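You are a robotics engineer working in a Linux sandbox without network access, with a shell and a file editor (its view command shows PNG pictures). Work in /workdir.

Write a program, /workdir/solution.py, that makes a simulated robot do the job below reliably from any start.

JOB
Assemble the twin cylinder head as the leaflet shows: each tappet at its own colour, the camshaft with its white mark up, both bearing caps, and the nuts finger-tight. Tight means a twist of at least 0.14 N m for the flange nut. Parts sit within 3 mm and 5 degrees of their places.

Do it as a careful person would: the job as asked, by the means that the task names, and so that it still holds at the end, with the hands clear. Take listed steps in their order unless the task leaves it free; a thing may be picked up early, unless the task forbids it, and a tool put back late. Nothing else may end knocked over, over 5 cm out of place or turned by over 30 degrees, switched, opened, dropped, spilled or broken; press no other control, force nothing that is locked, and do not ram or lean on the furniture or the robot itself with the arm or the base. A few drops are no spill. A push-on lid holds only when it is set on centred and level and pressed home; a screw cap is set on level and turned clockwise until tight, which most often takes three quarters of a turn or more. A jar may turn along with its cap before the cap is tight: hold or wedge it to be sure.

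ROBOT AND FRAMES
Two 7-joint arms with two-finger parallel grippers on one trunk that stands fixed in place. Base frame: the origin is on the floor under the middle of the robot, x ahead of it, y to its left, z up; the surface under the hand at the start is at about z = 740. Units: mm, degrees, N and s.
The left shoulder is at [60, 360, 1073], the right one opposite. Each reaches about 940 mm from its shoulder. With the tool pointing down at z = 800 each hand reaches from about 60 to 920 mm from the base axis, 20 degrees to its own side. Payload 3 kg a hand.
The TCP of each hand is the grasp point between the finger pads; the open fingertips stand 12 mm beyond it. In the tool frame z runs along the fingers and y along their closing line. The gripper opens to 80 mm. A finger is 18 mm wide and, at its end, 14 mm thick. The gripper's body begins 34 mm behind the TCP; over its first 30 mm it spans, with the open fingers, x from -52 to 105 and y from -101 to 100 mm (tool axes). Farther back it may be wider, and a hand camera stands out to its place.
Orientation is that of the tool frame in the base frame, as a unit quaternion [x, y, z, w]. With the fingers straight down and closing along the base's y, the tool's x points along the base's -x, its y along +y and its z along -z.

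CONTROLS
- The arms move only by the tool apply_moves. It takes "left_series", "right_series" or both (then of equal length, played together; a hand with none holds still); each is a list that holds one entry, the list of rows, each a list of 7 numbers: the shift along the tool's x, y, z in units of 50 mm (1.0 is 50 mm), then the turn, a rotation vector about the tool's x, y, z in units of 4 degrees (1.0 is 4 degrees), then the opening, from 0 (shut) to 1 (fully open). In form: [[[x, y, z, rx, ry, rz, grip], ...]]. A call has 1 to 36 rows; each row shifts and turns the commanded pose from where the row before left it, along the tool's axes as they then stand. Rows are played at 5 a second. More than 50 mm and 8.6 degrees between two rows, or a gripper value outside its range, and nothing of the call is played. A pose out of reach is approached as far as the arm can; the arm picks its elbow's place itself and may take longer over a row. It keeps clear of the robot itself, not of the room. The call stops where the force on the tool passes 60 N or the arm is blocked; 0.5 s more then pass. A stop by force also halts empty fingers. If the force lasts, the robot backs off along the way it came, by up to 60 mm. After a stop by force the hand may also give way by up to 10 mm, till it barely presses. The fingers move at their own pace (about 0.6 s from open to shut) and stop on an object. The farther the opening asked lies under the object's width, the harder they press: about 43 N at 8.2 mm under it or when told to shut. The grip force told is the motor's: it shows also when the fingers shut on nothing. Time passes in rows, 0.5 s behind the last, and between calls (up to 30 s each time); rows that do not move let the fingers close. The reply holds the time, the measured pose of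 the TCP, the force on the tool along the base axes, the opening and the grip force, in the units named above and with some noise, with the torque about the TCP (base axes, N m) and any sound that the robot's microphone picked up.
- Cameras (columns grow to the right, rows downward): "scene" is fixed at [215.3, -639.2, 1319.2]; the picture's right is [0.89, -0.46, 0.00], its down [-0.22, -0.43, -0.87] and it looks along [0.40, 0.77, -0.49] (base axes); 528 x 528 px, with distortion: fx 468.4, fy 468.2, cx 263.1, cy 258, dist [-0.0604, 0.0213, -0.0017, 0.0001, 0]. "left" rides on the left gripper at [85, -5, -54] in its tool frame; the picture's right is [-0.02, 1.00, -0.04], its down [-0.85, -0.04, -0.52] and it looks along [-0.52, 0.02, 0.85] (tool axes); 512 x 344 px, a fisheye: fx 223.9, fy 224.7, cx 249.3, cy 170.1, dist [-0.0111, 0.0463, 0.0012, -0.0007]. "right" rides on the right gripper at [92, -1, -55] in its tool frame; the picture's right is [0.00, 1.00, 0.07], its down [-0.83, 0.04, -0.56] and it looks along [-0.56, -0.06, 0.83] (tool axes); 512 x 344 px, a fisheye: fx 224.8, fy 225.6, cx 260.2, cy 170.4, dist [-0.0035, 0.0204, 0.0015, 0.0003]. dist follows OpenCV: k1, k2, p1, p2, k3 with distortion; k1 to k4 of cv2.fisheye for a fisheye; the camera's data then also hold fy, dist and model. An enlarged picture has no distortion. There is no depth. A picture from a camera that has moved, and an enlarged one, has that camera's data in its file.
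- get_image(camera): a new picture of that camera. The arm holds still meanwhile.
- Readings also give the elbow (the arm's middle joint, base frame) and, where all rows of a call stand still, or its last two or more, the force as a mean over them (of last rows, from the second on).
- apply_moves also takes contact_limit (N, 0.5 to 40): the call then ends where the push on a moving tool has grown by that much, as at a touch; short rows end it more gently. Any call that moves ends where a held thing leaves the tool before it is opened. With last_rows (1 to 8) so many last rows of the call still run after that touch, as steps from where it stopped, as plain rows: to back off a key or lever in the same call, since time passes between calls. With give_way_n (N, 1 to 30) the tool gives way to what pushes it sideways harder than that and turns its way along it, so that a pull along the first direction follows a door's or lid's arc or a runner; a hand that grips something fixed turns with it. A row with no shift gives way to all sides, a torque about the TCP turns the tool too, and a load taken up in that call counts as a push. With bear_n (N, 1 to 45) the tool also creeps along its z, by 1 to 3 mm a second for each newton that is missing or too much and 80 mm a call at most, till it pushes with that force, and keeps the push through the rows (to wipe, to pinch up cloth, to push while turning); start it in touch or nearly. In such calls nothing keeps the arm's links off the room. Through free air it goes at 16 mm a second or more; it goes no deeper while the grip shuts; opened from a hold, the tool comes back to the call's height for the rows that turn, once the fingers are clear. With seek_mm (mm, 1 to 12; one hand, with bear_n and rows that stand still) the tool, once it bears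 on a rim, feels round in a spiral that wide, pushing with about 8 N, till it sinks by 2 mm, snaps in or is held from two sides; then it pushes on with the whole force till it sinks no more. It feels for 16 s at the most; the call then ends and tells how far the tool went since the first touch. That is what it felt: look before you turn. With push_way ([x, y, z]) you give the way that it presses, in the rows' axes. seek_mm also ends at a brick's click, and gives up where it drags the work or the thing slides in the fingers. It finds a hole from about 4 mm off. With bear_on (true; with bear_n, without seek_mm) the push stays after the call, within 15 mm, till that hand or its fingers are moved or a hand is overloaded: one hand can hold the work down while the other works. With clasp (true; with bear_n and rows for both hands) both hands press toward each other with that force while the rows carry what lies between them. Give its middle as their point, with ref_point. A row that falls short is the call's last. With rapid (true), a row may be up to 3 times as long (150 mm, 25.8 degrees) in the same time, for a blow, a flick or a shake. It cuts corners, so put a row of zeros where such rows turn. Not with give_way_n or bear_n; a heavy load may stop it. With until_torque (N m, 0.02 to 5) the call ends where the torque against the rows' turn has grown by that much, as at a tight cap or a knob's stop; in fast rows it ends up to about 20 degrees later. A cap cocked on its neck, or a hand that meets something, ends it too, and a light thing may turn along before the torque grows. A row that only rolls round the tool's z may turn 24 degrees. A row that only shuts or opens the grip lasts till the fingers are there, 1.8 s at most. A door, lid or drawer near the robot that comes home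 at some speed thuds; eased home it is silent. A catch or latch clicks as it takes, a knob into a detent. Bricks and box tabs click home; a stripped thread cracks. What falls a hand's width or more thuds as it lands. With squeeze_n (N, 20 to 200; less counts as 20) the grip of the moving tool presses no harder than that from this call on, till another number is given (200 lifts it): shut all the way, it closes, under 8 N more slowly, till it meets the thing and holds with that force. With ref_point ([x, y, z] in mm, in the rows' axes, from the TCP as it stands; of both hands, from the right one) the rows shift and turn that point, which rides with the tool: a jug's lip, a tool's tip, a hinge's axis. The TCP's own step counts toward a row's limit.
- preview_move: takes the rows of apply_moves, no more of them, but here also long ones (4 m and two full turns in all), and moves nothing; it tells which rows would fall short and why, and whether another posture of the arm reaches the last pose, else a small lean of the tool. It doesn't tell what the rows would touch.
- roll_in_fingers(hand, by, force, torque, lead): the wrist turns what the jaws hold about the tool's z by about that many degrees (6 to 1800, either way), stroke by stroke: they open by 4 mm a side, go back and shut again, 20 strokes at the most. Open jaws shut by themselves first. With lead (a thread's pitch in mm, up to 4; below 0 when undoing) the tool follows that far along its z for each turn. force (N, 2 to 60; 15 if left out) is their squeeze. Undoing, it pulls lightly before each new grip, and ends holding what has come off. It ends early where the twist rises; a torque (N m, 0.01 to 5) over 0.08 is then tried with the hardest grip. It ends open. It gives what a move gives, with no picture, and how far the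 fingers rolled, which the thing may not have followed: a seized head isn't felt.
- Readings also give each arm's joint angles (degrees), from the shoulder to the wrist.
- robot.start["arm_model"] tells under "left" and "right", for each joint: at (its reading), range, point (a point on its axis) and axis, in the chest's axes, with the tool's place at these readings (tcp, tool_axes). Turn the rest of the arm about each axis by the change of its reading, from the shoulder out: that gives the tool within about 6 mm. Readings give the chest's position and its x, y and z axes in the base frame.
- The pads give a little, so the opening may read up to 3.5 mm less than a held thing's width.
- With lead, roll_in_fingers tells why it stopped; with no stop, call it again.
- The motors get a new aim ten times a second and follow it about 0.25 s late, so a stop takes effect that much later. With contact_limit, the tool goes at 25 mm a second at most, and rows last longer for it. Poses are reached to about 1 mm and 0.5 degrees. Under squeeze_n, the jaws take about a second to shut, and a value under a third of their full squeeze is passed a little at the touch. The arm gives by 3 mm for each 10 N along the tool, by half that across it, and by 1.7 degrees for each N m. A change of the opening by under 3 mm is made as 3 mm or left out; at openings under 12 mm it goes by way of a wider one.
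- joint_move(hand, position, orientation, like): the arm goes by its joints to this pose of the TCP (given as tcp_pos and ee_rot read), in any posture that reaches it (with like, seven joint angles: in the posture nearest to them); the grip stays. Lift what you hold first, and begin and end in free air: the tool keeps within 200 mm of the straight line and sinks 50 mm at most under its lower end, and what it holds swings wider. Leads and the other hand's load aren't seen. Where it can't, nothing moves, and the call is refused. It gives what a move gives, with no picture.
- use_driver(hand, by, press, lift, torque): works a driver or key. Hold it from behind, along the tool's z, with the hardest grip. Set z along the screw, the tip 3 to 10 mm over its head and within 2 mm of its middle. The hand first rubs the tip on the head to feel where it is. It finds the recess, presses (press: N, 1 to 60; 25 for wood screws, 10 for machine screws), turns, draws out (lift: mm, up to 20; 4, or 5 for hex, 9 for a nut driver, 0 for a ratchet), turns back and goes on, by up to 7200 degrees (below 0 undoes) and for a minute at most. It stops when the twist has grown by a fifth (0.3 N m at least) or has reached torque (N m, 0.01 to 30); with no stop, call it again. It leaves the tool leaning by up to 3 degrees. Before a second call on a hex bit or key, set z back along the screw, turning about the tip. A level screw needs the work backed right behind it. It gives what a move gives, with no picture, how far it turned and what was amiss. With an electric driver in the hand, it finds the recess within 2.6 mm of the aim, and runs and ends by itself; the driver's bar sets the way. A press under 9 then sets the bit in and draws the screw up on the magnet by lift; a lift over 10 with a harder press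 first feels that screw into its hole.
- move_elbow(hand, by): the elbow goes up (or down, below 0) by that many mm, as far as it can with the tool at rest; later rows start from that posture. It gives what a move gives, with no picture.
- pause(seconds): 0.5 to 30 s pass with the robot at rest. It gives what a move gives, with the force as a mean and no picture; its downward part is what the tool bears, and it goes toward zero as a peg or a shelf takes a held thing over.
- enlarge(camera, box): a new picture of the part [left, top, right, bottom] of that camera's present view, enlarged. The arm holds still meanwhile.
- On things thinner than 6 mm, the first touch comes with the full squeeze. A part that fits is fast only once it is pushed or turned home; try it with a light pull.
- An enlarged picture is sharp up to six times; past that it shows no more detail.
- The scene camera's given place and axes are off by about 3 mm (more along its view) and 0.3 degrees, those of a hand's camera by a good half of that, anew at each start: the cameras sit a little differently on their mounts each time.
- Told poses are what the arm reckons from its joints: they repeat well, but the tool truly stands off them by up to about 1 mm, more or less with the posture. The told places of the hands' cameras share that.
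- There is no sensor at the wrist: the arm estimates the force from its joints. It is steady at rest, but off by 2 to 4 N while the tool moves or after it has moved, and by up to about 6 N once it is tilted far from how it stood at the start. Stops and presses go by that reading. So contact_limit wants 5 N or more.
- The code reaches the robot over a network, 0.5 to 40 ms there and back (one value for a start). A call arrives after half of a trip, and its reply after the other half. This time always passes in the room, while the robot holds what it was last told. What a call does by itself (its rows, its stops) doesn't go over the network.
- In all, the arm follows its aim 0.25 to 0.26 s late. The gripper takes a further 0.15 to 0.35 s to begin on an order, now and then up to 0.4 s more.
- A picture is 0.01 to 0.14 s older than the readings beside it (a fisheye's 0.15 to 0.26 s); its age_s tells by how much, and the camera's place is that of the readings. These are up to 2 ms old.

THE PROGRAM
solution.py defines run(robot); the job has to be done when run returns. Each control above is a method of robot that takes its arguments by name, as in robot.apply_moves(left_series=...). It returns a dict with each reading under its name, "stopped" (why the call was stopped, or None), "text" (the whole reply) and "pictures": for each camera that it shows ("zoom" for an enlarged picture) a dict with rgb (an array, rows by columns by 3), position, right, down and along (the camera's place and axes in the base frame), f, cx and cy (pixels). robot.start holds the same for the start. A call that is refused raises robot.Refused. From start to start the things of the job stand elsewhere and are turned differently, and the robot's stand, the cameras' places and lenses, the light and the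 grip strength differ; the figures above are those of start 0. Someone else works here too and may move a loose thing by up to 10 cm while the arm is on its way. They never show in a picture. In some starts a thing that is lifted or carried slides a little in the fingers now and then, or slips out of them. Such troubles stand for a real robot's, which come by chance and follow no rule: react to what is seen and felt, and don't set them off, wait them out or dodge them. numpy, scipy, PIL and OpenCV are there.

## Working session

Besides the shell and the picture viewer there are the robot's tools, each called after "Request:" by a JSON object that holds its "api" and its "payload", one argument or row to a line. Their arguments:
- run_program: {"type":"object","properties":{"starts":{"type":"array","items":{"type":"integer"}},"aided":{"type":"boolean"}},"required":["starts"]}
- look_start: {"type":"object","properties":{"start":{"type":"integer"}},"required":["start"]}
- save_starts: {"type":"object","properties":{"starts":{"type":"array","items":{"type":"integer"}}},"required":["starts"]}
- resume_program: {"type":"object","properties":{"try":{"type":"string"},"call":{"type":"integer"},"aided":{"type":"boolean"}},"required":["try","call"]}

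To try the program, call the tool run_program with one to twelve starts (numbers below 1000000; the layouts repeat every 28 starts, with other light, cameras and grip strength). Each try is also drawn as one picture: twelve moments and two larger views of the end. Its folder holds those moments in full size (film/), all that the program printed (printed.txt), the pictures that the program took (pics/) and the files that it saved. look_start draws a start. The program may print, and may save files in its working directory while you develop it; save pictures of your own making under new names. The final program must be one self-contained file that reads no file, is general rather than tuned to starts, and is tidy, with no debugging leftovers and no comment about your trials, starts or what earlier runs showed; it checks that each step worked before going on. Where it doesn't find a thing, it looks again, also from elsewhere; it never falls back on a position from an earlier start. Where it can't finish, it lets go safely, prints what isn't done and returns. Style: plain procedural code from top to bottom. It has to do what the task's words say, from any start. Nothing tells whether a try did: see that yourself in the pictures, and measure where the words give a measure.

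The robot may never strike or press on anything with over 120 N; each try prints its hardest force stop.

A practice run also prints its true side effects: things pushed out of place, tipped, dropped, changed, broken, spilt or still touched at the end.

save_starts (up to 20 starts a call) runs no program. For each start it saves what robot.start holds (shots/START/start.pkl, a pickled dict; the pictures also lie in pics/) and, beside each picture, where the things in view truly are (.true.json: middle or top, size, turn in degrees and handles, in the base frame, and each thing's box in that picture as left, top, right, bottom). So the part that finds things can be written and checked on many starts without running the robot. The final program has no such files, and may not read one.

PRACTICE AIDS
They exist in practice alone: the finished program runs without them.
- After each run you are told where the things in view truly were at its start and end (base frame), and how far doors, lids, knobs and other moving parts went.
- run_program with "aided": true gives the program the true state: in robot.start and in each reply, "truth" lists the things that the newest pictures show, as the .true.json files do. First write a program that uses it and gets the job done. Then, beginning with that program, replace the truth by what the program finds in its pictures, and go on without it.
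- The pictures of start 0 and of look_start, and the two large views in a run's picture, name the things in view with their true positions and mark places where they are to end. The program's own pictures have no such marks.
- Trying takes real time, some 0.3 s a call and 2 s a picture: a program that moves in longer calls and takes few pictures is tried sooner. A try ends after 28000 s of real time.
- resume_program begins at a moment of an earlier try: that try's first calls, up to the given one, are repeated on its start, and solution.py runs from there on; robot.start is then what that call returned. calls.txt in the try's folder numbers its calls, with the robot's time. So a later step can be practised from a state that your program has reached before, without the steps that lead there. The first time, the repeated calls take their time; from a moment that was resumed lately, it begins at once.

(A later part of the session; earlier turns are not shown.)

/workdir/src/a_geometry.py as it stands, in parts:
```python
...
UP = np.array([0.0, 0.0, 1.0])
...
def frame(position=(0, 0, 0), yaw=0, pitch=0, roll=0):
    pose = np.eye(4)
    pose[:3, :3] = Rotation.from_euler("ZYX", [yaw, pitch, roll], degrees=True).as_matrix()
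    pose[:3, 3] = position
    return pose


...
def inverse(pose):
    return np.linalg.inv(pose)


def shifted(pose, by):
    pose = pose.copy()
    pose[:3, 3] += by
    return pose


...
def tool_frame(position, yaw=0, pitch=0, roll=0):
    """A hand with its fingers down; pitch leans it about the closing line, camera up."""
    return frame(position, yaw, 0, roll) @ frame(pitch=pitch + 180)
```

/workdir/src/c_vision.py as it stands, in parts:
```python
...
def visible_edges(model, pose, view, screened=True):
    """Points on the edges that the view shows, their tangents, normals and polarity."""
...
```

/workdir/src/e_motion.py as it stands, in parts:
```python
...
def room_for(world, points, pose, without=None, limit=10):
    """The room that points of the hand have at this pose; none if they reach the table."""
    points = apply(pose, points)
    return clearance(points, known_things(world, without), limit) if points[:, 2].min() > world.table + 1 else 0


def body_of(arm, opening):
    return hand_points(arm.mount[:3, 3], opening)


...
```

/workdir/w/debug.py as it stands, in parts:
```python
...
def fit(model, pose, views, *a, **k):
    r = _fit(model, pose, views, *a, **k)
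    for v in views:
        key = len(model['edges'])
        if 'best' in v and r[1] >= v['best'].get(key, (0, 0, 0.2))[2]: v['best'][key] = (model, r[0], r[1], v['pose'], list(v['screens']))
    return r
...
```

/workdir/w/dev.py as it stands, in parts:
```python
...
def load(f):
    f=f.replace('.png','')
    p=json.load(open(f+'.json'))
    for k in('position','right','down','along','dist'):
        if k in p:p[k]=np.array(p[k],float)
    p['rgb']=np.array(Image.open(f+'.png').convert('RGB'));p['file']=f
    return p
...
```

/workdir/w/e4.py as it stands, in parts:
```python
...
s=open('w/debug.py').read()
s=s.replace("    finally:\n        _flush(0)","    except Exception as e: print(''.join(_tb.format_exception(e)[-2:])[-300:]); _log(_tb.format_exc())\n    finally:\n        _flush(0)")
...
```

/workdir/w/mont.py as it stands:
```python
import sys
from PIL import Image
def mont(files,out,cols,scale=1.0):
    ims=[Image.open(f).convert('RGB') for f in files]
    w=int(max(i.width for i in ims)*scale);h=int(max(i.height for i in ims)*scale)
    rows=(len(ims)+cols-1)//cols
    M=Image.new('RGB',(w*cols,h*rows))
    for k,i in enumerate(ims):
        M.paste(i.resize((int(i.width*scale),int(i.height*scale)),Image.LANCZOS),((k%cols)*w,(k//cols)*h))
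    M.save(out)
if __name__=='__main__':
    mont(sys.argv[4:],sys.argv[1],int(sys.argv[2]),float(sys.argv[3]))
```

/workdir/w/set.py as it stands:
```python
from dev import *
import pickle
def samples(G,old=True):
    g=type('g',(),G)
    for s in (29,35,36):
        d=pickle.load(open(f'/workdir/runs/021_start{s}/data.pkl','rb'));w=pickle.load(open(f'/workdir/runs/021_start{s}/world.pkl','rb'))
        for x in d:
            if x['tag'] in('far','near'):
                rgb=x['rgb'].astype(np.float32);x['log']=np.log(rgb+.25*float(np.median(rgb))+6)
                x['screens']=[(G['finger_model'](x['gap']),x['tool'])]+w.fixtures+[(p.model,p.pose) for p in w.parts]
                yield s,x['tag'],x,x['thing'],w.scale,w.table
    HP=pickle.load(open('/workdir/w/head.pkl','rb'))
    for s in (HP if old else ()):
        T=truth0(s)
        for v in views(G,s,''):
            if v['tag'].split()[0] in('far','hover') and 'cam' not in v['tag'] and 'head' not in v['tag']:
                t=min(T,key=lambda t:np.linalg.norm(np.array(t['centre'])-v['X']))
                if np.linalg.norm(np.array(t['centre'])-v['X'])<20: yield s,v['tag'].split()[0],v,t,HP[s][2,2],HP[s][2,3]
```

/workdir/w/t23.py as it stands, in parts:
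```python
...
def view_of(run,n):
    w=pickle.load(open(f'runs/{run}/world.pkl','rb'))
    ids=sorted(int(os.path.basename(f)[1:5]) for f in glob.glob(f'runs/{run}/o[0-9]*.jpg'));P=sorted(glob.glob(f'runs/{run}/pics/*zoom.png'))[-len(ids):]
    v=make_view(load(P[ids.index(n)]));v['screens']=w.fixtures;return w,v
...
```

```bash
cd /workdir && cat w/debug.py w/quick.py w/x3.py w/lg.sh w/ev.sh w/t24.py; ls runs/026_start58 | head -30; ls runs | tail -15
```

```text
# ================================================================ development wrappers
import time as _time, pickle as _pickle, os as _os, traceback as _tb
from PIL import Image as _Image
np.set_printoptions(precision=2, suppress=True, linewidth=200)
_D = dict(n=0, calls=0, t=0, truth=[], world=None, depth=0, pics=0, t0=_time.time(), reply={}, events=[])
def _log(*a):
    with open('debug.txt', 'a') as f: print('%4d %5.0f' % (_D['calls'], _D['t']), '  ' * _D['depth'], *a, file=f)
def _fmt(x):
    if isinstance(x, np.ndarray) and x.shape == (4, 4):
        return 'P(%s y%.1f t%.1f)' % (x[:3, 3].round(1), np.degrees(np.arctan2(-x[0,1],x[1,1])), angle_between(x[:3, 2], UP))
    if isinstance(x, np.ndarray): return str(x.round(2)) if x.size < 8 else 'arr'
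    if isinstance(x, SimpleNamespace):
        if hasattr(x, 'arms'): _D['world'] = x; return ''
        if hasattr(x, 'hand'): return x.hand
        if hasattr(x, 'poses'): return 'seat' + (str(x.poses[0][:3, 3].round(1)) if _D['depth'] == 0 else '')
        if hasattr(x, 'checked'): return '%s %s w%.1f c%.1f' % (x.arm.hand, _fmt(x.tool), x.opening, x.cost)
        return '{' + ' '.join(_fmt(v) for k, v in vars(x).items() if k not in ('model','views')) + '}'
    if isinstance(x, dict): return ''
    if isinstance(x, (list, tuple)): return '(' + ','.join(_fmt(v) for v in x[:4]) + ')'
    if isinstance(x, (float, np.floating)): return '%.2f' % x
    return str(x)
def _trace(name, pre=True):
    if name not in globals(): return
    f = globals()[name]
    def g(*a, **k):
        s = name + ' ' + ' '.join(_fmt(v) for v in a) + ''.join(' %s=%s' % (n, _fmt(v)) for n, v in k.items()); t = _time.process_time()
        if pre: _log(s)
        _D['depth'] += 1
        try: r = f(*a, **k)
        finally: _D['depth'] -= 1
        if name == 'locate_head': _log('  head off', apply(r, a[2].poses[0][:3, 3]) - a[2].poses[0][:3, 3], Rotation.from_matrix(r[:3, :3]).as_rotvec(degrees=True), [round(b[2], 2) for b in _last[-1]['best'].values()]); return r
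        _log(('<' + name) if pre else s, '->', _fmt(r), '[%.1fs]' % (_time.process_time() - t) if _time.process_time() - t > 1 else '')
        if name in _EVENT and (r is None or r is False): _D['events'].append('%s@%d' % (name, _D['calls']))
        return r
    globals()[name] = g
_EVENT = ('pick', 'sits_well', 'tighten', 'travel', 'line_up', 'lower_in', 'look_again', 'measure_held')
for _n in ('inspect measure_head survey go_and_see install pick insert set_down tighten line_up lower_in sits_well search_head press_home').split(): _trace(_n)
for _n in ('find_head find_leaflet identify fit_camshaft find_long_thing travel look_again measure_held locate_head forget seat_error plan_grip').split(): _trace(_n, False)
_fit = fit; _picture = picture; _last = []
def picture(*a, **k):
    _flush()
    v = _picture(*a, **k); v['id'] = _D['calls']; v['best'] = {}; _last.append(v)
    if _D.get('keep'): _pickle.dump({k: x for k, x in v.items() if k in ('f','fy','cx','cy','pose','tool','fisheye')} | dict(truth=_D['truth'], gap=a[1].gap), open('v%04d.pkl' % v['id'], 'wb'))
    return v
def fit(model, pose, views, *a, **k):
    r = _fit(model, pose, views, *a, **k)
    for v in views:
        key = len(model['edges'])
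        if 'best' in v and r[1] >= v['best'].get(key, (0, 0, 0.2))[2]: v['best'][key] = (model, r[0], r[1], v['pose'], list(v['screens']))
    return r
_note = note
def note(arm, reply, resync=False):
    aim = arm.aim; r = _note(arm, reply, resync)
    if not r and not reply['stopped'] and not resync: _log('  ! short', arm.hand, (arm.tool - aim)[:3, 3], round(turn_between(arm.tool, aim), 1), reply[arm.hand + '_joint angles'], reply['text'].split('chest axes')[-1].split('\n')[1:])
    return r
_sf = set_fingers
def set_fingers(arm, o):
    _sf(arm, o)
    if o == 0: _log('  shut', arm.gap)
_refit = refit
def refit(part, pose, views, slack, axes=np.eye(3)):
    r = _refit(part, pose, views, slack, axes); b = views[0].get('best', {}).get(len(part.model['edges']), (0, 0, 0))[2]
    _log('  refit', part.kind, '%.2f' % b, None if r is None else ((r - pose)[:3, 3] @ axes, Rotation.from_matrix(r[:3, :3] @ pose[:3, :3].T).as_rotvec(degrees=True) @ axes).__repr__().replace('array', '').replace(' ', ''))
    return r
def _flush(keep=3):
    while len(_last) > keep:
        v = _last.pop(0); im = np.ascontiguousarray(v['rgb']).copy()
        for j, (m, T, s, P, sc) in enumerate(v['best'].values()):
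            w = dict(v, pose=P, screens=sc); c = [(0, 255, 0), (255, 0, 255), (0, 255, 255)][j % 3]
            for u in project(w, visible_edges(m, T, w)[0]): cv2.circle(im, (int(u[0] * 8), int(u[1] * 8)), 7, c, -1, cv2.LINE_AA, 3)
            cv2.putText(im, '%.2f' % s, (70 + 60 * j, 18), 0, .6, c, 2)
        cv2.putText(im, '%d' % v['id'], (2, 18), 0, .6, (255, 255, 0), 2)
        _Image.fromarray(im).save('o%04d.jpg' % v['id'], quality=80)
class _Robot:
    def __init__(self, r): self._r = r
    def __getattr__(self, n):
        x = getattr(self._r, n)
        if n in ('start', 'Refused'): return x
        def g(**k):
            if n == 'apply_moves' and '_hook' in globals(): _hook(self._r, k)
            r = x(**k); _D['calls'] += 1; _D['t'] = r.get('time_s', _D['t']); _D['truth'] = r.get('truth', _D['truth'])
            h = k.get('hand') or ('left' if 'left_series' in k else 'right')
            if n == 'preview_move':
                if any('fall short' in q for q in r): _log('  preview:', r['text'][:230].replace('\n', ' '))
            elif n not in ('enlarge', 'get_image') and (r['stopped'] or n != 'apply_moves' or (len(k) > 1 and k.get('contact_limit') != 9)):
                _log('  *', n, {a: b for a, b in k.items() if 'series' not in a}, r[h + '_tcp_pos'], 'F', r[h + '_contact_force'], 'gap', r[h + '_finger_gap'], r['text'].split('chest axes')[-1].split('\n')[1:])
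            elif 'heard' in r['text']: _log('  * heard', r['text'].split('heard')[1][:60])
            return r
        return g
_run = run
def run(robot):
    try: _run(_Robot(robot))
    except Exception as e: print(''.join(_tb.format_exception(e)[-2:])[-300:]); _log(_tb.format_exc())
    finally:
        _flush(0); w = _D['world']
        if w is not None and hasattr(w, 'head'):
            if _D['truth']:
                T = [t for c in ('scene', 'left', 'right') for t in robot.get_image(camera=c).get('truth', [])]
                T = {(t['name'], tuple(t['centre'])): t for t in _D['truth'] + T if t['name'] != 'leaflet'}; E = {}
                for t in T.values():
                    kind = t['name'].split()[-1]; c = np.array(t['centre'])
                    P = [apply(s.poses[0], (-14 * w.scale * (kind == 'camshaft'), 0, 0)) for s in w.seats if s.kind == kind and (s.colour or '') in t['name']]
                    if P: E.setdefault(kind, []).append((min(np.linalg.norm(p - c) for p in P), t['tilt']))
                print('TRUE', *['%s%d %.1f/%d' % (k[:3], len(e), *np.max(e, 0)) for k, e in E.items()])
            _log('head', _fmt(w.head), w.scale, [_fmt(p) for _, p in w.fixtures[1:]])
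            for p in w.parts: _log(_fmt(p), (apply(inverse(w.head), p.pose[:3, 3]) / w.scale).round(1))
            _Image.fromarray((w.bare[::-1, ::-1] * 255).astype(np.uint8)).save('bare.png')
            for a in w.arms: a.robot = None; a.lens = {k: v for k, v in a.lens.items() if k != 'log'}
            w.bare_head = [{k: x for k, x in v.items() if k not in ('log', 'best')} for v in w.bare_head]
            _pickle.dump(w, open('world.pkl', 'wb'))
        print('real %.0f cpu %.0f' % (_time.time() - _D['t0'], _time.process_time()), *_D['events'])


def tighten(world, arm, nut, seat):
    e = seat_error(world, arm, nut, seat)
    if e is None: forget(world, nut)
    return e is not None
_is_home = is_home
def is_home(e): return _is_home(e) or (e is not None and _tb.extract_stack()[-2].name == 'inspect' and 5 < e[0] < 10)


_install = install
def install(world, seat):
    rng = _D.setdefault('rng', np.random.default_rng(int(world.head[0, 3] * 100)))
    if rng.random() < dict(tappet=.25, camshaft=.7, cap=1, nut=.6)[seat.kind]:
        arm = pick(world, loose_parts(world, seat), seat)
        if arm:
            part = arm.part; cam = part.kind == 'camshaft'
            p = to_polar(arm, arm.aim); p[2] += rng.uniform(50, 90); move(arm, at_height(arm.aim, p[2]))
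            p[4] = rng.uniform(10, 42); p[5] = rng.uniform(-25, 25) * (not cam)
            if room_for(world, body_of(arm, 80), from_polar(arm, p)) > 9: move(arm, from_polar(arm, p))
            arm.part = None; set_fingers(arm, arm.gap + 4); set_fingers(arm, 80); arm.robot.pause(seconds=3); forget(world, part)
            _log('FORCED DROP', part.kind)
    _install(world, seat)
#!/bin/bash
# lg.sh run from to
awk -v a=$2 -v b=$3 '$1>=a && $1<=b' /workdir/runs/$1/debug.txt | grep -v "<install\|<insert\|  insert \|<go_and" | sed -e 's/np.float64//g; s/apply_moves //; s/.contact_limit.: /cl/; s/ None False//; s/  */ /g; s/\[\]$//' | cut -c1-${4:-170}
#!/bin/bash
# ev.sh run from to : story line only
/workdir/w/lg.sh $1 ${2:-0} ${3:-9999} 400 | grep -v "refit\|identify.*None\|pick (\|go_and_see\|travel.*True\|<pick -> [lr]\|line_up [lr]\|<set_down\|survey\|head off\|measure_held.*True\|<line_up -> P\|lower_in [lr]\|<lower_in -> True\|sits_well [lr]\|<sits_well -> True\|tighten [lr]\|<tighten -> True\|look_again.*True\|find_\|fit_cam\|measure_head" | sed -e 's/\([0-9]\)\.[0-9]*\([] ]\)/\1\2/g; s/stopped in row/row/; s/; the commanded pose is now the measured one//; s/plan_grip (.*) seat ->/plan/; s/identify \[[^]]*\]/id/; s/seat_error [a-z]* {\([a-z]*\).*} seat/err \1/; s/the force on the tool changed by as much as was asked/touch/' | cut -c1-${4:-150}
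from t23 import *
w,v=view_of('026_start65',87)
r=identify({'tappet':w.models['tappet']},v,np.r_[546,423,w.table],30);print(r[1])
add_part(w,'tappet',r[1],v);p=w.parts[-1]
g=list_grips(w,p);print(len(g))
for q in w.parts: print(q.kind,q.pose[:3,3])
for m,P in w.fixtures: print(P[:3,3],heading(P),m['corners'].min(0),m['corners'].max(0))
bare.png
calls.txt
debug.txt
film
film.png
o0004.jpg
o0006.jpg
o0010.jpg
o0014.jpg
o0015.jpg
o0018.jpg
o0019.jpg
o0022.jpg
o0023.jpg
o0026.jpg
o0027.jpg
o0028.jpg
o0029.jpg
o0030.jpg
o0031.jpg
o0032.jpg
o0033.jpg
o0034.jpg
o0035.jpg
o0036.jpg
o0040.jpg
o0041.jpg
o0042.jpg
o0043.jpg
o0044.jpg
025_start33
025_start38
025_start40
026_start56
026_start57
026_start58
026_start59
026_start60
026_start61
026_start62
026_start63
026_start64
026_start65
026_start66
026_start67
```

```bash
cd /workdir && grep -n -i "cam" runs/026_start58/debug.txt | cut -c1-260 | head -60
```

```text
24:  27    37    fit_camshaft  P([405.   45.3 764.8] y91.3 t0.0)  -> (P([403.1  44.  755.4] y91.7 t7.4),0.52) [1.9s]
187: 137   220    pick  ({camshaft P([403.1  44.  755.4] y91.7 t7.4) False None}) seat
189: 139   228      plan_grip  ({camshaft P([403.1  44.  755.4] y91.7 t7.4) False None}) seat -> right P([402.2  46.2 760.4] y92.7 t154.5) w41.8 c5.1 
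191: 142   236          refit camshaft 0.62 (([2.91,-0.9,1.26]),([-0.26,0.04,-0.06]))
192: 142   236      look_again  right {camshaft P([403.1  44.  755.4] y91.7 t7.4) False None} -> True 
193: 143   236      plan_grip  ({camshaft P([406.   43.1 756.7] y91.6 t7.6) False None}) seat -> right P([405.1  45.3 761.7] y92.7 t154.5) w41.8 c2.3 
196: 148   243          refit camshaft 0.64 (([-0.58,-0.07,-0.13]),([0.17,-0.15,-0.08]))
202: 153   255            refit camshaft 0.69 (([-0.02,-0.08,0.02]),([-0.04,0.01,0.05]))
209: 158   263    sits_well  right {camshaft P([611.5 -35.9 851. ] y-96.2 t0.4) False None} seat
213: 161   267        fit_camshaft  P([611.  -35.8 849.9] y-96.4 t0.0)  -> (P([610.4 -34.7 849.7] y-96.0 t0.4),0.52) [2.1s]
214: 161   267          refit camshaft 0.52 (([-0.51,1.05,-0.06]),([0.02,0.06,0.05]))
215: 161   267      seat_error  right {camshaft P([611.5 -35.9 851. ] y-96.2 t0.4) False None} seat -> (-0.06,0.36) [2.2s]
404: 283   467      fit_camshaft  P([610.3 -36.2 849.1] y-96.2 t0.2)  -> (P([610.4 -34.9 850.2] y-96.0 t6.9),0.53) [1.9s]
405: 283   467        refit camshaft 0.53 (([0.09,1.22,0.33]),([0.39,-0.06,-0.01]))
406: 283   467    seat_error  right {camshaft P([610.5 -34.8 849.8] y-96.0 t0.4) True None} seat -> (0.33,7.13) [2.0s]
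428: 296   476  {camshaft P([610.4 -35.  849.4] y-96.0 t6.9) True None} [ -1.    0.2 117.7]
```

```bash
cd /workdir && w/lg.sh 026_start58 150 200 200; rm -f w/m.png; python3 w/mont.py w/m.png 3 0.9 runs/026_start58/o0161.jpg runs/026_start58/o0173.jpg runs/026_start58/o0179.jpg runs/026_start58/o0190.jpg runs/026_start58/o0196.jpg runs/026_start58/o0283.jpg; ls runs/026_start58/o01[6-9]*
```

```text
 151 255 travel right P([611.2 -37.3 880.1] y-96.3 t155.8) -> True 
 153 255 refit camshaft 0.69 (([-0.02,-0.08,0.02]),([-0.04,0.01,0.05]))
 153 255 measure_held right -> True 
 154 255 head off [0.97 0.06 1.39] [ 0.05 0.01 -0.11] [(0.58)]
 155 257 <line_up -> P([612.3 -37.2 854.7] y-96.4 t155.7) [1.1s]
 155 257 lower_in right seat P([612.3 -37.2 854.7] y-96.4 t155.7)
 156 260 <lower_in -> True 
 158 263 sits_well right {camshaft P([611.5 -35.9 851. ] y-96.2 t0.4) False None} seat
 158 263 go_and_see [ 611.02 -35.84 1109.87] [611.02 -35.84 849.87] (right)
 160 267 travel right P([ 655.3 -74.7 1023.9] y-40.0 t156.0) -> True 
 161 267 fit_camshaft P([611. -35.8 849.9] y-96.4 t0.0) -> (P([610.4 -34.7 849.7] y-96.0 t0.4),0.52) [2.1s]
 161 267 refit camshaft 0.52 (([-0.51,1.05,-0.06]),([0.02,0.06,0.05]))
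 161 267 seat_error right {camshaft P([611.5 -35.9 851. ] y-96.2 t0.4) False None} seat -> (-0.06,0.36) [2.2s]
 161 267 <sits_well -> True [2.2s]
 161 267 install seat[619.9 54.2 857.4]
 161 267 pick ({cap P([ 623.3 -281.4 745. ] y129.7 t0.4) False None},{cap P([ 557.7 -388.5 745.2] y86.6 t0.4) False None}) seat
 162 267 plan_grip ({cap P([ 623.3 -281.4 745. ] y129.7 t0.4) False None},{cap P([ 557.7 -388.5 745.2] y86.6 t0.4) False None}) seat -> right P([ 557.7 -388.5 754.3] y-3.4 t179.6) w29.1 c-0.8 
 163 274 travel right P([ 557.7 -388.1 814.3] y-3.4 t179.6) -> True 
 164 274 identify [ 557.69 -388.51 736.51] 10 -> (cap,P([ 560.3 -387.9 745.6] y86.5 t0.3)) 
 164 274 refit cap 0.76 (([-0.09,0.01,0.12]),([0.,0.05,-0.]))
 164 274 look_again right {cap P([ 557.7 -388.5 745.2] y86.6 t0.4) False None} -> True 
 165 274 plan_grip ({cap P([ 560.2 -387.9 745.8] y86.5 t0.2) False None}) seat -> right P([ 560.2 -387.9 754.9] y-3.5 t180.0) w29.1 c-1.5 
 166 276 travel right P([ 560.2 -387.9 814.9] y-3.5 t180.0) -> True 
 168 282 shut 18.5
 169 282 refit cap 0.69 (([-0.67,-0.1,0.14]),([0.02,0.22,-0.13]))
 169 282 measure_held right -> True 
 169 282 <pick -> right [1.3s]
 169 282 line_up right seat
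 171 288 travel right P([619.3 54.3 910.9] y-6.4 t179.9) -> True 
 172 288 refit cap 0.55 (([-0.06,0.05,-0.26]),([0.05,0.01,-0.09]))
 172 288 measure_held right -> True 
 173 288 head off [ 0.78 -0.9 1.5 ] [-0.07 0.09 0.06] [(0.58)]
 174 290 <line_up -> P([620.1 53.4 868.2] y-6.3 t179.8) 
 174 290 lower_in right seat P([620.1 53.4 868.2] y-6.3 t179.8)
 175 294 <lower_in -> True 
 177 297 sits_well right {cap P([621.8 53.3 868.9] y84.0 t0.2) False None} seat
 178 297 refit cap 0.65 (([0.02,-0.06,-1.46]),([0.48,0.44,-0.61]))
 178 297 seat_error right {cap P([621.8 53.3 868.9] y84.0 t0.2) False None} seat -> (0.54,0.65) 
 178 297 <sits_well -> True 
 178 297 install seat[ 600.2 -126. 857.4]
 178 297 pick ({cap P([ 623.3 -281.4 745. ] y129.7 t0.4) False None}) seat
 179 297 plan_grip ({cap P([ 623.3 -281.4 745. ] y129.7 t0.4) False None}) seat -> right P([ 623.4 -281.4 754.2] y39.7 t179.9) w29.1 c-0.8 
 180 302 travel right P([ 623.3 -281.3 814.2] y39.7 t179.9) -> True 
 181 302 identify [ 623.34 -281.42 736.22] 10 -> (cap,P([ 625.3 -281.3 745.7] y129.6 t0.4)) 
 181 302 refit cap 0.77 (([-0.11,-0.1,0.2]),([-0.07,0.06,-0.01]))
 181 302 look_again right {cap P([ 623.3 -281.4 745. ] y129.7 t0.4) False None} -> True 
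 182 302 plan_grip ({cap P([ 625.2 -281.4 745.9] y129.6 t0.3) False None}) seat -> right P([ 625.2 -281.4 755.1] y39.6 t179.9) w29.1 c-1.5 
 183 304 travel right P([ 625.2 -281.4 815.1] y39.6 t179.9) -> True 
 185 310 shut 18.5
 186 310 refit cap 0.68 (([-0.83,-0.07,0.39]),([-0.1,0.34,-0.01]))
 186 310 measure_held right -> True 
 186 310 <pick -> right [1.5s]
 186 310 line_up right seat
 188 315 travel right P([ 600.2 -125.9 909.7] y-6.5 t179.8) -> True 
 189 315 refit cap 0.61 (([-0.02,0.03,0.13]),([0.14,-0.01,-0.19]))
 189 315 measure_held right -> True 
 190 315 head off [1.51 0.45 1.36] [0.13 0.03 0.06] [(0.55)]
 191 316 <line_up -> P([ 601.7 -125.6 866.9] y-6.5 t179.5) 
 191 316 lower_in right seat P([ 601.7 -125.6 866.9] y-6.5 t179.5)
 192 320 <lower_in -> True 
 194 323 sits_well right {cap P([ 602.1 -125.5 867.7] y83.9 t0.1) False None} seat
 195 323 refit cap 0.59 (([-0.02,-0.13,-1.29]),([0.88,0.47,0.7]))
 195 323 seat_error right {cap P([ 602.1 -125.5 867.7] y83.9 t0.1) False None} seat -> (0.71,1.00) 
 195 323 <sits_well -> True 
 195 323 install seat[646.5 51.3 872.9]
 195 323 pick ({nut P([ 375. -184.5 743.9] y13.2 t0.2) False None},{nut P([ 599.4 -224. 743.8] y19.0 t0.1) False None},{nut P([ 366. -247.3 743.8] y14.6 t0.3) False None},{nut P([ 389.5 -375.6 743.9] 
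 196 323 plan_grip ({nut P([ 375. -184.5 743.9] y13.2 t0.2) False None},{nut P([ 599.4 -224. 743.8] y19.0 t0.1) False None},{nut P([ 366. -247.3 743.8] y14.6 t0.3) False None},{nut P([ 389.5 -375.6 74
 197 329 travel right P([ 599.5 -224. 812.9] y79.0 t179.9) -> True 
 198 329 identify [ 599.38 -224.01 737.1 ] 10 -> (nut,P([ 601.3 -223.7 744.7] y18.4 t0.1)) [1.8s]
 198 329 refit nut 0.79 (([-0.09,-0.38,0.52]),([-0.05,-0.01,0.42]))
 198 329 look_again right {nut P([ 599.4 -224. 743.8] y19.0 t0.1) False None} -> True [2.3s]
 199 329 plan_grip ({nut P([ 601.2 -224.1 745.2] y18.8 t0.2) False None}) seat -> right P([ 601.2 -224.1 754.4] y78.8 t179.9) w22.4 c-1.5 
 200 333 travel right P([ 601.1 -224.1 814.4] y78.8 t179.9) -> True 
runs/026_start58/o0161.jpg
runs/026_start58/o0164.jpg
runs/026_start58/o0169.jpg
runs/026_start58/o0172.jpg
runs/026_start58/o0173.jpg
runs/026_start58/o0178.jpg
runs/026_start58/o0181.jpg
runs/026_start58/o0186.jpg
runs/026_start58/o0189.jpg
runs/026_start58/o0190.jpg
runs/026_start58/o0195.jpg
runs/026_start58/o0198.jpgTraceback (most recent call last):
  File "/workdir/w/mont.py", line 12, in <module>
    mont(sys.argv[4:],sys.argv[1],int(sys.argv[2]),float(sys.argv[3]))
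    ~~~~^^^^^^^^^^^^^^^^^^^^^^^^^^^^^^^^^^^^^^^^^^^^^^^^^^^^^^^^^^^^^^
  File "/workdir/w/mont.py", line 4, in mont
    ims=[Image.open(f).convert('RGB') for f in files]
         ~~~~~~~~~~^^^
    fp = builtins.open(filename, "rb")
FileNotFoundError: [Errno 2] No such file or directory: 'runs/026_start58/o0179.jpg'
```

```bash
cd /workdir && cat w/t23.py; cat > w/t25.py <<'E'
from t23 import *
import glob,sys
run=sys.argv[1]; first=int(sys.argv[2])
for f in sorted(glob.glob(f'/workdir/runs/{run}/o0*.jpg')):
    c=int(f[-8:-4])
    if c<first: continue
    w,v=view_of(run,c)
    cam=[p for p in w.parts if p.kind=='camshaft'][0]
    seat=[s for s in w.seats if s.kind=='camshaft'][0]
    v['screens']=v['fingers']+w.fixtures if 'fingers' in v else w.fixtures
    P=seat.poses[0]
    if len(visible_edges(cam.model,P,v)[0])<60: continue
    r=max((fit(cam.model,P@frame(roll=ro),[v],(1.5,1.5,1.5,5,.3,.3),(4,2,1.5,1),P[:3,:3]) for ro in (-8,0,8)),key=lambda r:r[1])
    L=inverse(P)@r[0]
    print(c,len(visible_edges(cam.model,P,v)[0]),'roll %.1f score %.2f'%(np.degrees(np.arctan2(L[2,1],L[2,2])),r[1]),L[:3,3].round(1))
E
cd w && python3 t25.py 026_start58 160
```

```text
from set import *
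import os
G=src();globals().update(G);ims=[]
def view_of(run,n):
    w=pickle.load(open(f'runs/{run}/world.pkl','rb'))
    ids=sorted(int(os.path.basename(f)[1:5]) for f in glob.glob(f'runs/{run}/o[0-9]*.jpg'));P=sorted(glob.glob(f'runs/{run}/pics/*zoom.png'))[-len(ids):]
    v=make_view(load(P[ids.index(n)]));v['screens']=w.fixtures;return w,v
if __name__=='__main__':
  for run,n,c in(('025_start33',313,(452,-238)),('025_start33',327,(447,-247)),('025_start33',283,(730,638)),('025_start38',448,(1201,-270)),('024_start36',75,(655,222)),('019_start3',270,(678,-257)),('019_start3',274,(679,-257)),('019_start3',279,(675,-251)),('019_start3',54,(708,-124)),('019_start3',253,(705,-122))):
    w,v=view_of(run,n);r=identify({k:w.models[k] for k in('tappet','cap','nut')},v,np.r_[c,w.table],30);print(n,r and (r[0],r[1][:3,3],angle_between(r[1][:3,2],UP).round()))Traceback (most recent call last):
  File "/workdir/w/t25.py", line 7, in <module>
    w,v=view_of(run,c)
        ~~~~~~~^^^^^^^
  File "/workdir/w/t23.py", line 5, in view_of
    w=pickle.load(open(f'runs/{run}/world.pkl','rb'))
                  ~~~~^^^^^^^^^^^^^^^^^^^^^^^^^^^^^^
FileNotFoundError: [Errno 2] No such file or directory: 'runs/026_start58/world.pkl'
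```

```bash
cd /workdir && python3 w/t25.py 026_start58 160; python3 w/t25.py 026_start59 150
```

```text
161 453 roll 0.6 score 0.52 [ 2.3 -0.5 -0.4]
172 289 roll 1.0 score 0.52 [3.4 3.  0.9]
173 288 roll 1.1 score 0.53 [3.3 3.  0.9]
178 252 roll 7.7 score 0.57 [3.4 2.8 1. ]
189 134 roll -9.3 score 0.35 [ 1.9  1.7 -0.1]
190 143 roll 7.1 score 0.53 [2.  3.3 1.1]
195 96 roll 9.6 score 0.52 [2.2 3.2 0.4]
206 92 roll -7.5 score 0.13 [ 0.2  0.2 -0. ]
207 259 roll -0.6 score 0.25 [-2.1  2.  -0.2]
212 86 roll -6.9 score 0.26 [-0.1 -0.8  0.2]
228 142 roll 8.1 score 0.49 [0.3 2.6 0.3]
229 290 roll 7.0 score 0.48 [ 0.3  2.8 -0.2]
237 140 roll 7.7 score 0.60 [-0.   1.9  0.7]
249 133 roll 8.9 score 0.47 [0.  2.8 0.2]
271 141 roll 7.3 score 0.41 [2.8 1.7 1. ]
280 425 roll 7.8 score 0.48 [ 2.7  2.7 -0.2]
283 453 roll 7.4 score 0.47 [ 2.5 -0.4  0. ]
284 298 roll 7.3 score 0.54 [ 2.4 -0.7  0. ]
285 277 roll 7.2 score 0.58 [ 2.4 -0.7  0.1]
286 138 roll 9.5 score 0.46 [ 2.4 -0.5 -0.3]
287 113 roll 2.5 score 0.49 [ 2.5 -0.4 -0.6]
288 284 roll 7.3 score 0.56 [ 2.4 -0.6  0.1]
289 117 roll 0.1 score 0.52 [ 2.2 -0.4 -0.3]
290 297 roll 7.3 score 0.55 [ 2.4 -0.5  0. ]
291 96 roll 0.2 score 0.56 [ 2.3 -0.4  0.1]
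292 139 roll 9.8 score 0.43 [ 2.5 -0.5 -0.5]
294 117 roll 1.5 score 0.42 [ 2.5 -0.4 -0.4]
152 451 roll 0.8 score 0.53 [-1.8  1.5 -2.6]
163 286 roll 0.8 score 0.57 [ 0.7  1.8 -2.4]
164 285 roll 0.9 score 0.59 [ 1.   2.5 -1.7]
169 243 roll 0.6 score 0.61 [ 0.3  1.7 -1.5]
180 123 roll 1.0 score 0.51 [ 0.4  0.7 -0. ]
181 142 roll -4.8 score 0.60 [-0.7  2.3 -1.6]
189 90 roll 0.5 score 0.47 [0.1 0.3 0.5]
201 300 roll 1.5 score 0.57 [-0.   2.1 -1.6]
217 153 roll 1.8 score 0.61 [ 0.2  1.7 -1.5]
218 332 roll -0.1 score 0.55 [ 0.2  2.  -2. ]
223 132 roll 0.0 score 0.64 [ 0.3  1.4 -1.2]
238 139 roll -1.3 score 0.31 [-0.4  1.4  0.3]
257 135 roll -6.8 score 0.39 [ 0.4 -1.1  1.5]
267 435 roll 2.2 score 0.50 [-0.3  1.5 -2.3]
270 450 roll 2.7 score 0.49 [-1.8  1.5 -2.2]
271 291 roll 1.5 score 0.54 [-1.3  1.  -1.6]
272 266 roll 1.7 score 0.58 [-1.2  1.  -1.3]
273 141 roll 6.5 score 0.50 [-1.7  0.7 -2.1]
274 118 roll 1.8 score 0.53 [-1.6  0.8 -2.2]
275 275 roll 1.7 score 0.56 [-1.3  1.1 -1.4]
276 84 roll -0.3 score 0.50 [-0.9  1.2 -0.8]
277 300 roll 1.8 score 0.54 [-1.3  1.1 -1.5]
278 93 roll -0.1 score 0.54 [-0.8  0.8 -0.4]
279 150 roll 7.0 score 0.51 [-1.7  0.8 -2.1]
280 64 roll 7.5 score 0.47 [-1.9  0.9 -1.5]
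281 128 roll 7.1 score 0.49 [-1.8  0.7 -1.5]
```

```bash
cd /workdir && rm -f w/m.png; python3 w/mont.py w/m.png 2 1.2 runs/026_start58/o0172.jpg runs/026_start58/o0173.jpg runs/026_start58/o0178.jpg runs/026_start58/o0283.jpg; sed -n 172,180p runs/026_start58/calls.txt | cut -c1-400
```

```text
172 288.5 s enlarge
173 288.7 s enlarge
174 290.0 s apply_moves
175 293.6 s apply_moves
176 295.1 s apply_moves
177 297.2 s apply_moves
178 297.2 s enlarge
179 297.5 s preview_move
180 302.1 s apply_moves
```

View /workdir/w/m.png

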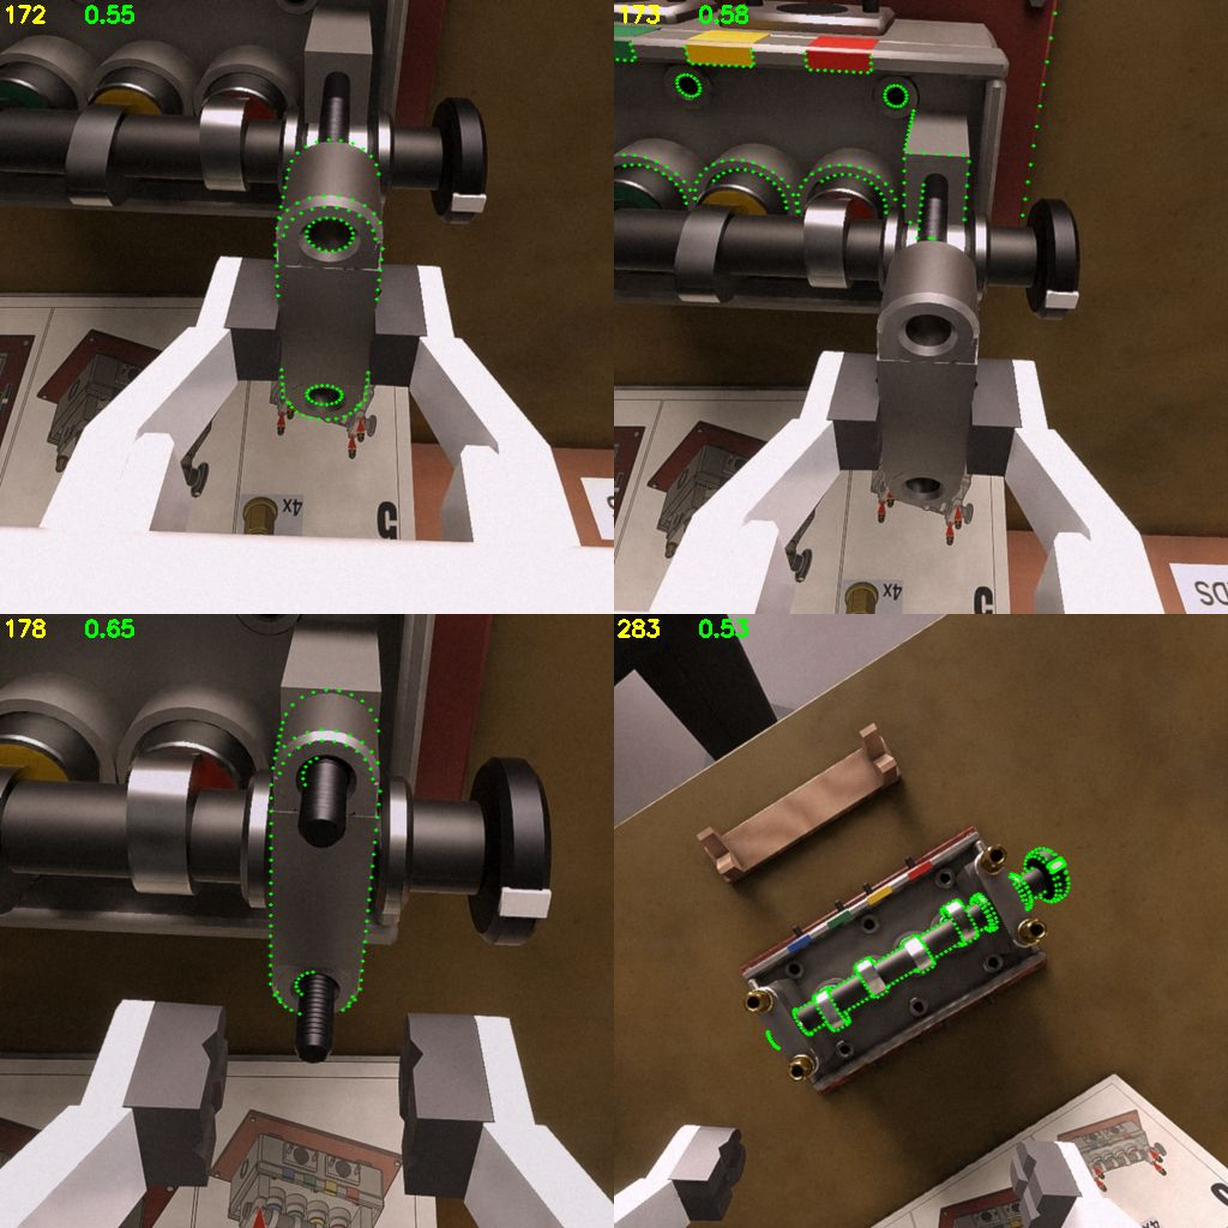

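```bash
cd /workdir && cat > w/t26.py <<'E'
from t23 import *
w,v=view_of('026_start58',178)
print(w.scale, w.table)
arm=w.arms[1]
w.parts=[p for p in w.parts if p.kind in('camshaft','tappet')]
for pos in ([620.1,53.4,868.2],[601.7,-125.6,866.9]):
    goal=tool_frame(pos,-6.4)
    body=body_of(arm,26.5)
    print([(l,round(room_for(w,body,shifted(goal,l*UP)),1)) for l in range(0,14)])
E
python3 w/t26.py; for s in 56 57 59 60 61 62 64 66 67; do w/lg.sh 026_start$s 0 999 300 | grep -A3 "lower_in [lr]" | grep -B3 "sits_well.*{cap" | grep -v "^--\|<lower" | cut -c1-110; grep TRUE runs/026_start$s/printed.txt; done
```

```text
0.9539292857456858 737.1612812852734
[(0, np.float64(-4.1)), (1, np.float64(-3.1)), (2, np.float64(-2.4)), (3, np.float64(-2.4)), (4, np.float64(-2.4)), (5, np.float64(-1.9)), (6, np.float64(-1.9)), (7, np.float64(-1.4)), (8, np.float64(-0.6)), (9, np.float64(0.4)), (10, np.float64(1.4)), (11, np.float64(2.4)), (12, np.float64(3.4)), (13, np.float64(4.4))]
[(0, np.float64(-3.8)), (1, np.float64(-2.8)), (2, np.float64(-1.8)), (3, np.float64(-0.8)), (4, np.float64(-0.4)), (5, np.float64(-0.4)), (6, np.float64(-0.4)), (7, np.float64(-0.4)), (8, np.float64(0.6)), (9, np.float64(1.6)), (10, np.float64(2.6)), (11, np.float64(3.6)), (12, np.float64(4.6)), (13, np.float64(5.6))]
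 158 249 lower_in left seat P([678.9 202.8 882.1] y-5.0 t179.7)
 161 256 sits_well left {cap P([679. 203.4 884.3] y84.9 t0.2) False None} seat
 179 284 lower_in right seat P([661. 4.9 882.7] y-4.9 t179.4)
 182 292 sits_well right {cap P([660.7 4.6 882.7] y85.1 t0.3) False None} seat
TRUE tap4 2.0/0 cam1 0.8/1 cap2 1.7/0 nut4 6.5/0
 172 272 lower_in right seat P([669.1 224.1 871.3] y10.2 t154.0)
 175 279 sits_well right {cap P([672.3 225.2 869.4] y101.2 t0.1) False None} seat
 189 301 lower_in right seat P([708.6 39.3 870.2] y11.1 t179.4)
 192 308 sits_well right {cap P([708.2 39.2 867.6] y-78.7 t0.3) False None} seat
TRUE tap4 3.1/0 cam1 2.3/0 cap2 2.3/0 nut4 5.5/0
 165 253 lower_in left seat P([729.5 243.7 873.1] y0.6 t179.8)
 168 260 sits_well left {cap P([730.7 243.7 874.8] y90.6 t0.3) False None} seat
 185 280 lower_in left seat P([711.2 67.8 874.1] y1.0 t168.3)
 188 288 sits_well left {cap P([731.9 67.7 865.2] y90.5 t0.2) False None} seat
TRUE tap4 2.5/0 cam1 1.7/1 cap2 2.6/0 nut4 8.1/0
 169 247 lower_in right seat P([523.7 48.3 874.2] y-4.5 t179.4)
 172 255 sits_well right {cap P([524.2 48.1 874.7] y-94.5 t0.2) False None} seat
 189 276 lower_in right seat P([ 510.3 -145.5 876.5] y-5.4 t156.7)
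 192 283 sits_well right {cap P([ 507.2 -145.1 874. ] y85.4 t0.1) False None} seat
TRUE tap4 2.2/0 cam1 1.4/1 cap2 1.3/0 nut4 8.9/0
 169 286 lower_in right seat P([588.5 5.3 874.5] y-7.3 t179.7)
 172 293 sits_well right {cap P([588.5 4.8 878. ] y82.7 t0.4) False None} seat
 188 317 lower_in right seat P([ 563.9 -194.7 874.8] y-6.9 t179.8)
 191 325 sits_well right {cap P([ 563. -194.8 873.8] y83.2 t0.5) False None} seat
TRUE tap4 1.8/0 cam1 0.8/1 cap2 2.0/0 nut4 8.6/0
 193 300 lower_in right seat P([ 567.7 -464.3 875.9] y-31.1 t167.9)
 196 307 sits_well right {cap P([ 566.9 -463.9 876.1] y59.0 t0.2) False None} seat
TRUE tap4 2.4/0 cam1 3.1/0 cap2 3.0/0 nut4 9.5/0
 177 271 lower_in right seat P([581.8 212.3 874.7] y2.9 t179.5)
 180 278 sits_well right {cap P([582.1 212.2 876.5] y92.4 t0.3) False None} seat
 195 299 lower_in right seat P([591.2 26.8 875. ] y2.6 t179.7)
 198 306 sits_well right {cap P([591.2 27. 874.1] y92.7 t0.5) False None} seat
TRUE tap4 2.0/0 cam1 1.8/0 cap2 1.2/0 nut4 6.7/0
 167 257 lower_in left seat P([705.3 278. 864. ] y13.9 t180.0)
 170 264 sits_well left {cap P([705.1 278.2 865.5] y103.7 t0.2) False None} seat
 225 345 lower_in right seat P([747.6 98.2 865.3] y13.0 t169.4)
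 228 353 sits_well right {cap P([748.8 98.9 862. ] y103.8 t0.2) False None} seat
TRUE tap4 1.0/0 cam1 0.7/2 cap2 1.6/0 nut4 7.4/0
 160 234 lower_in left seat P([582.2 357.5 862.6] y12.7 t179.3)
 163 241 sits_well left {cap P([582.5 357.9 862.7] y102.3 t0.6) False None} seat
TRUE tap4 1.0/0 cam1 1.5/0 cap2 1.3/0 nut4 7.8/0
```

```bash
cd /workdir && ls shots | tr '\n' ' '; python3 - <<'E'
import json,glob,numpy as np
for d in sorted(glob.glob('shots/*'),key=lambda s:int(s.split('/')[1])):
    T={}
    for f in glob.glob(d+'/pics/*.true.json'):
        j=json.load(open(f))
        for t in (j if isinstance(j,list) else j.get('things',j.get('truth',[]))): T[(t['name'],tuple(t.get('centre',t.get('top',[0]))))]=t
    print(d,[(t['name'],[round(x) for x in t.get('centre',t.get('top',[0]))],[round(x) for x in t['size']]) for t in T.values() if not any(k in t['name'] for k in('tappet','nut','bearing cap','leaflet')) and t['name']!='camshaft'])
E
rm -f w/m.png; python3 w/mont.py w/m.png 4 0.75 $(for s in 56 57 58 59 60 61 62 63 64 65 66 67; do ls runs/026_start$s/film/* | head -1; done)
```

```text
0 1 10 11 12 13 2 28 29 3 30 31 32 33 34 35 36 37 38 39 4 40 41 5 56 57 58 59 6 60 61 7 8 9 shots/0 []
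shots/1 []
shots/2 []
shots/3 []
shots/4 []
shots/5 []
shots/6 []
shots/7 []
shots/8 []
shots/9 []
shots/10 []
shots/11 []
shots/12 []
shots/13 []
shots/28 []
shots/29 []
shots/30 []
shots/31 []
shots/32 []
shots/33 []
shots/34 []
shots/35 []
shots/36 []
shots/37 []
shots/38 []
shots/39 []
shots/40 []
shots/41 []
shots/56 []
shots/57 []
shots/58 []
shots/59 []
shots/60 []
shots/61 []
```

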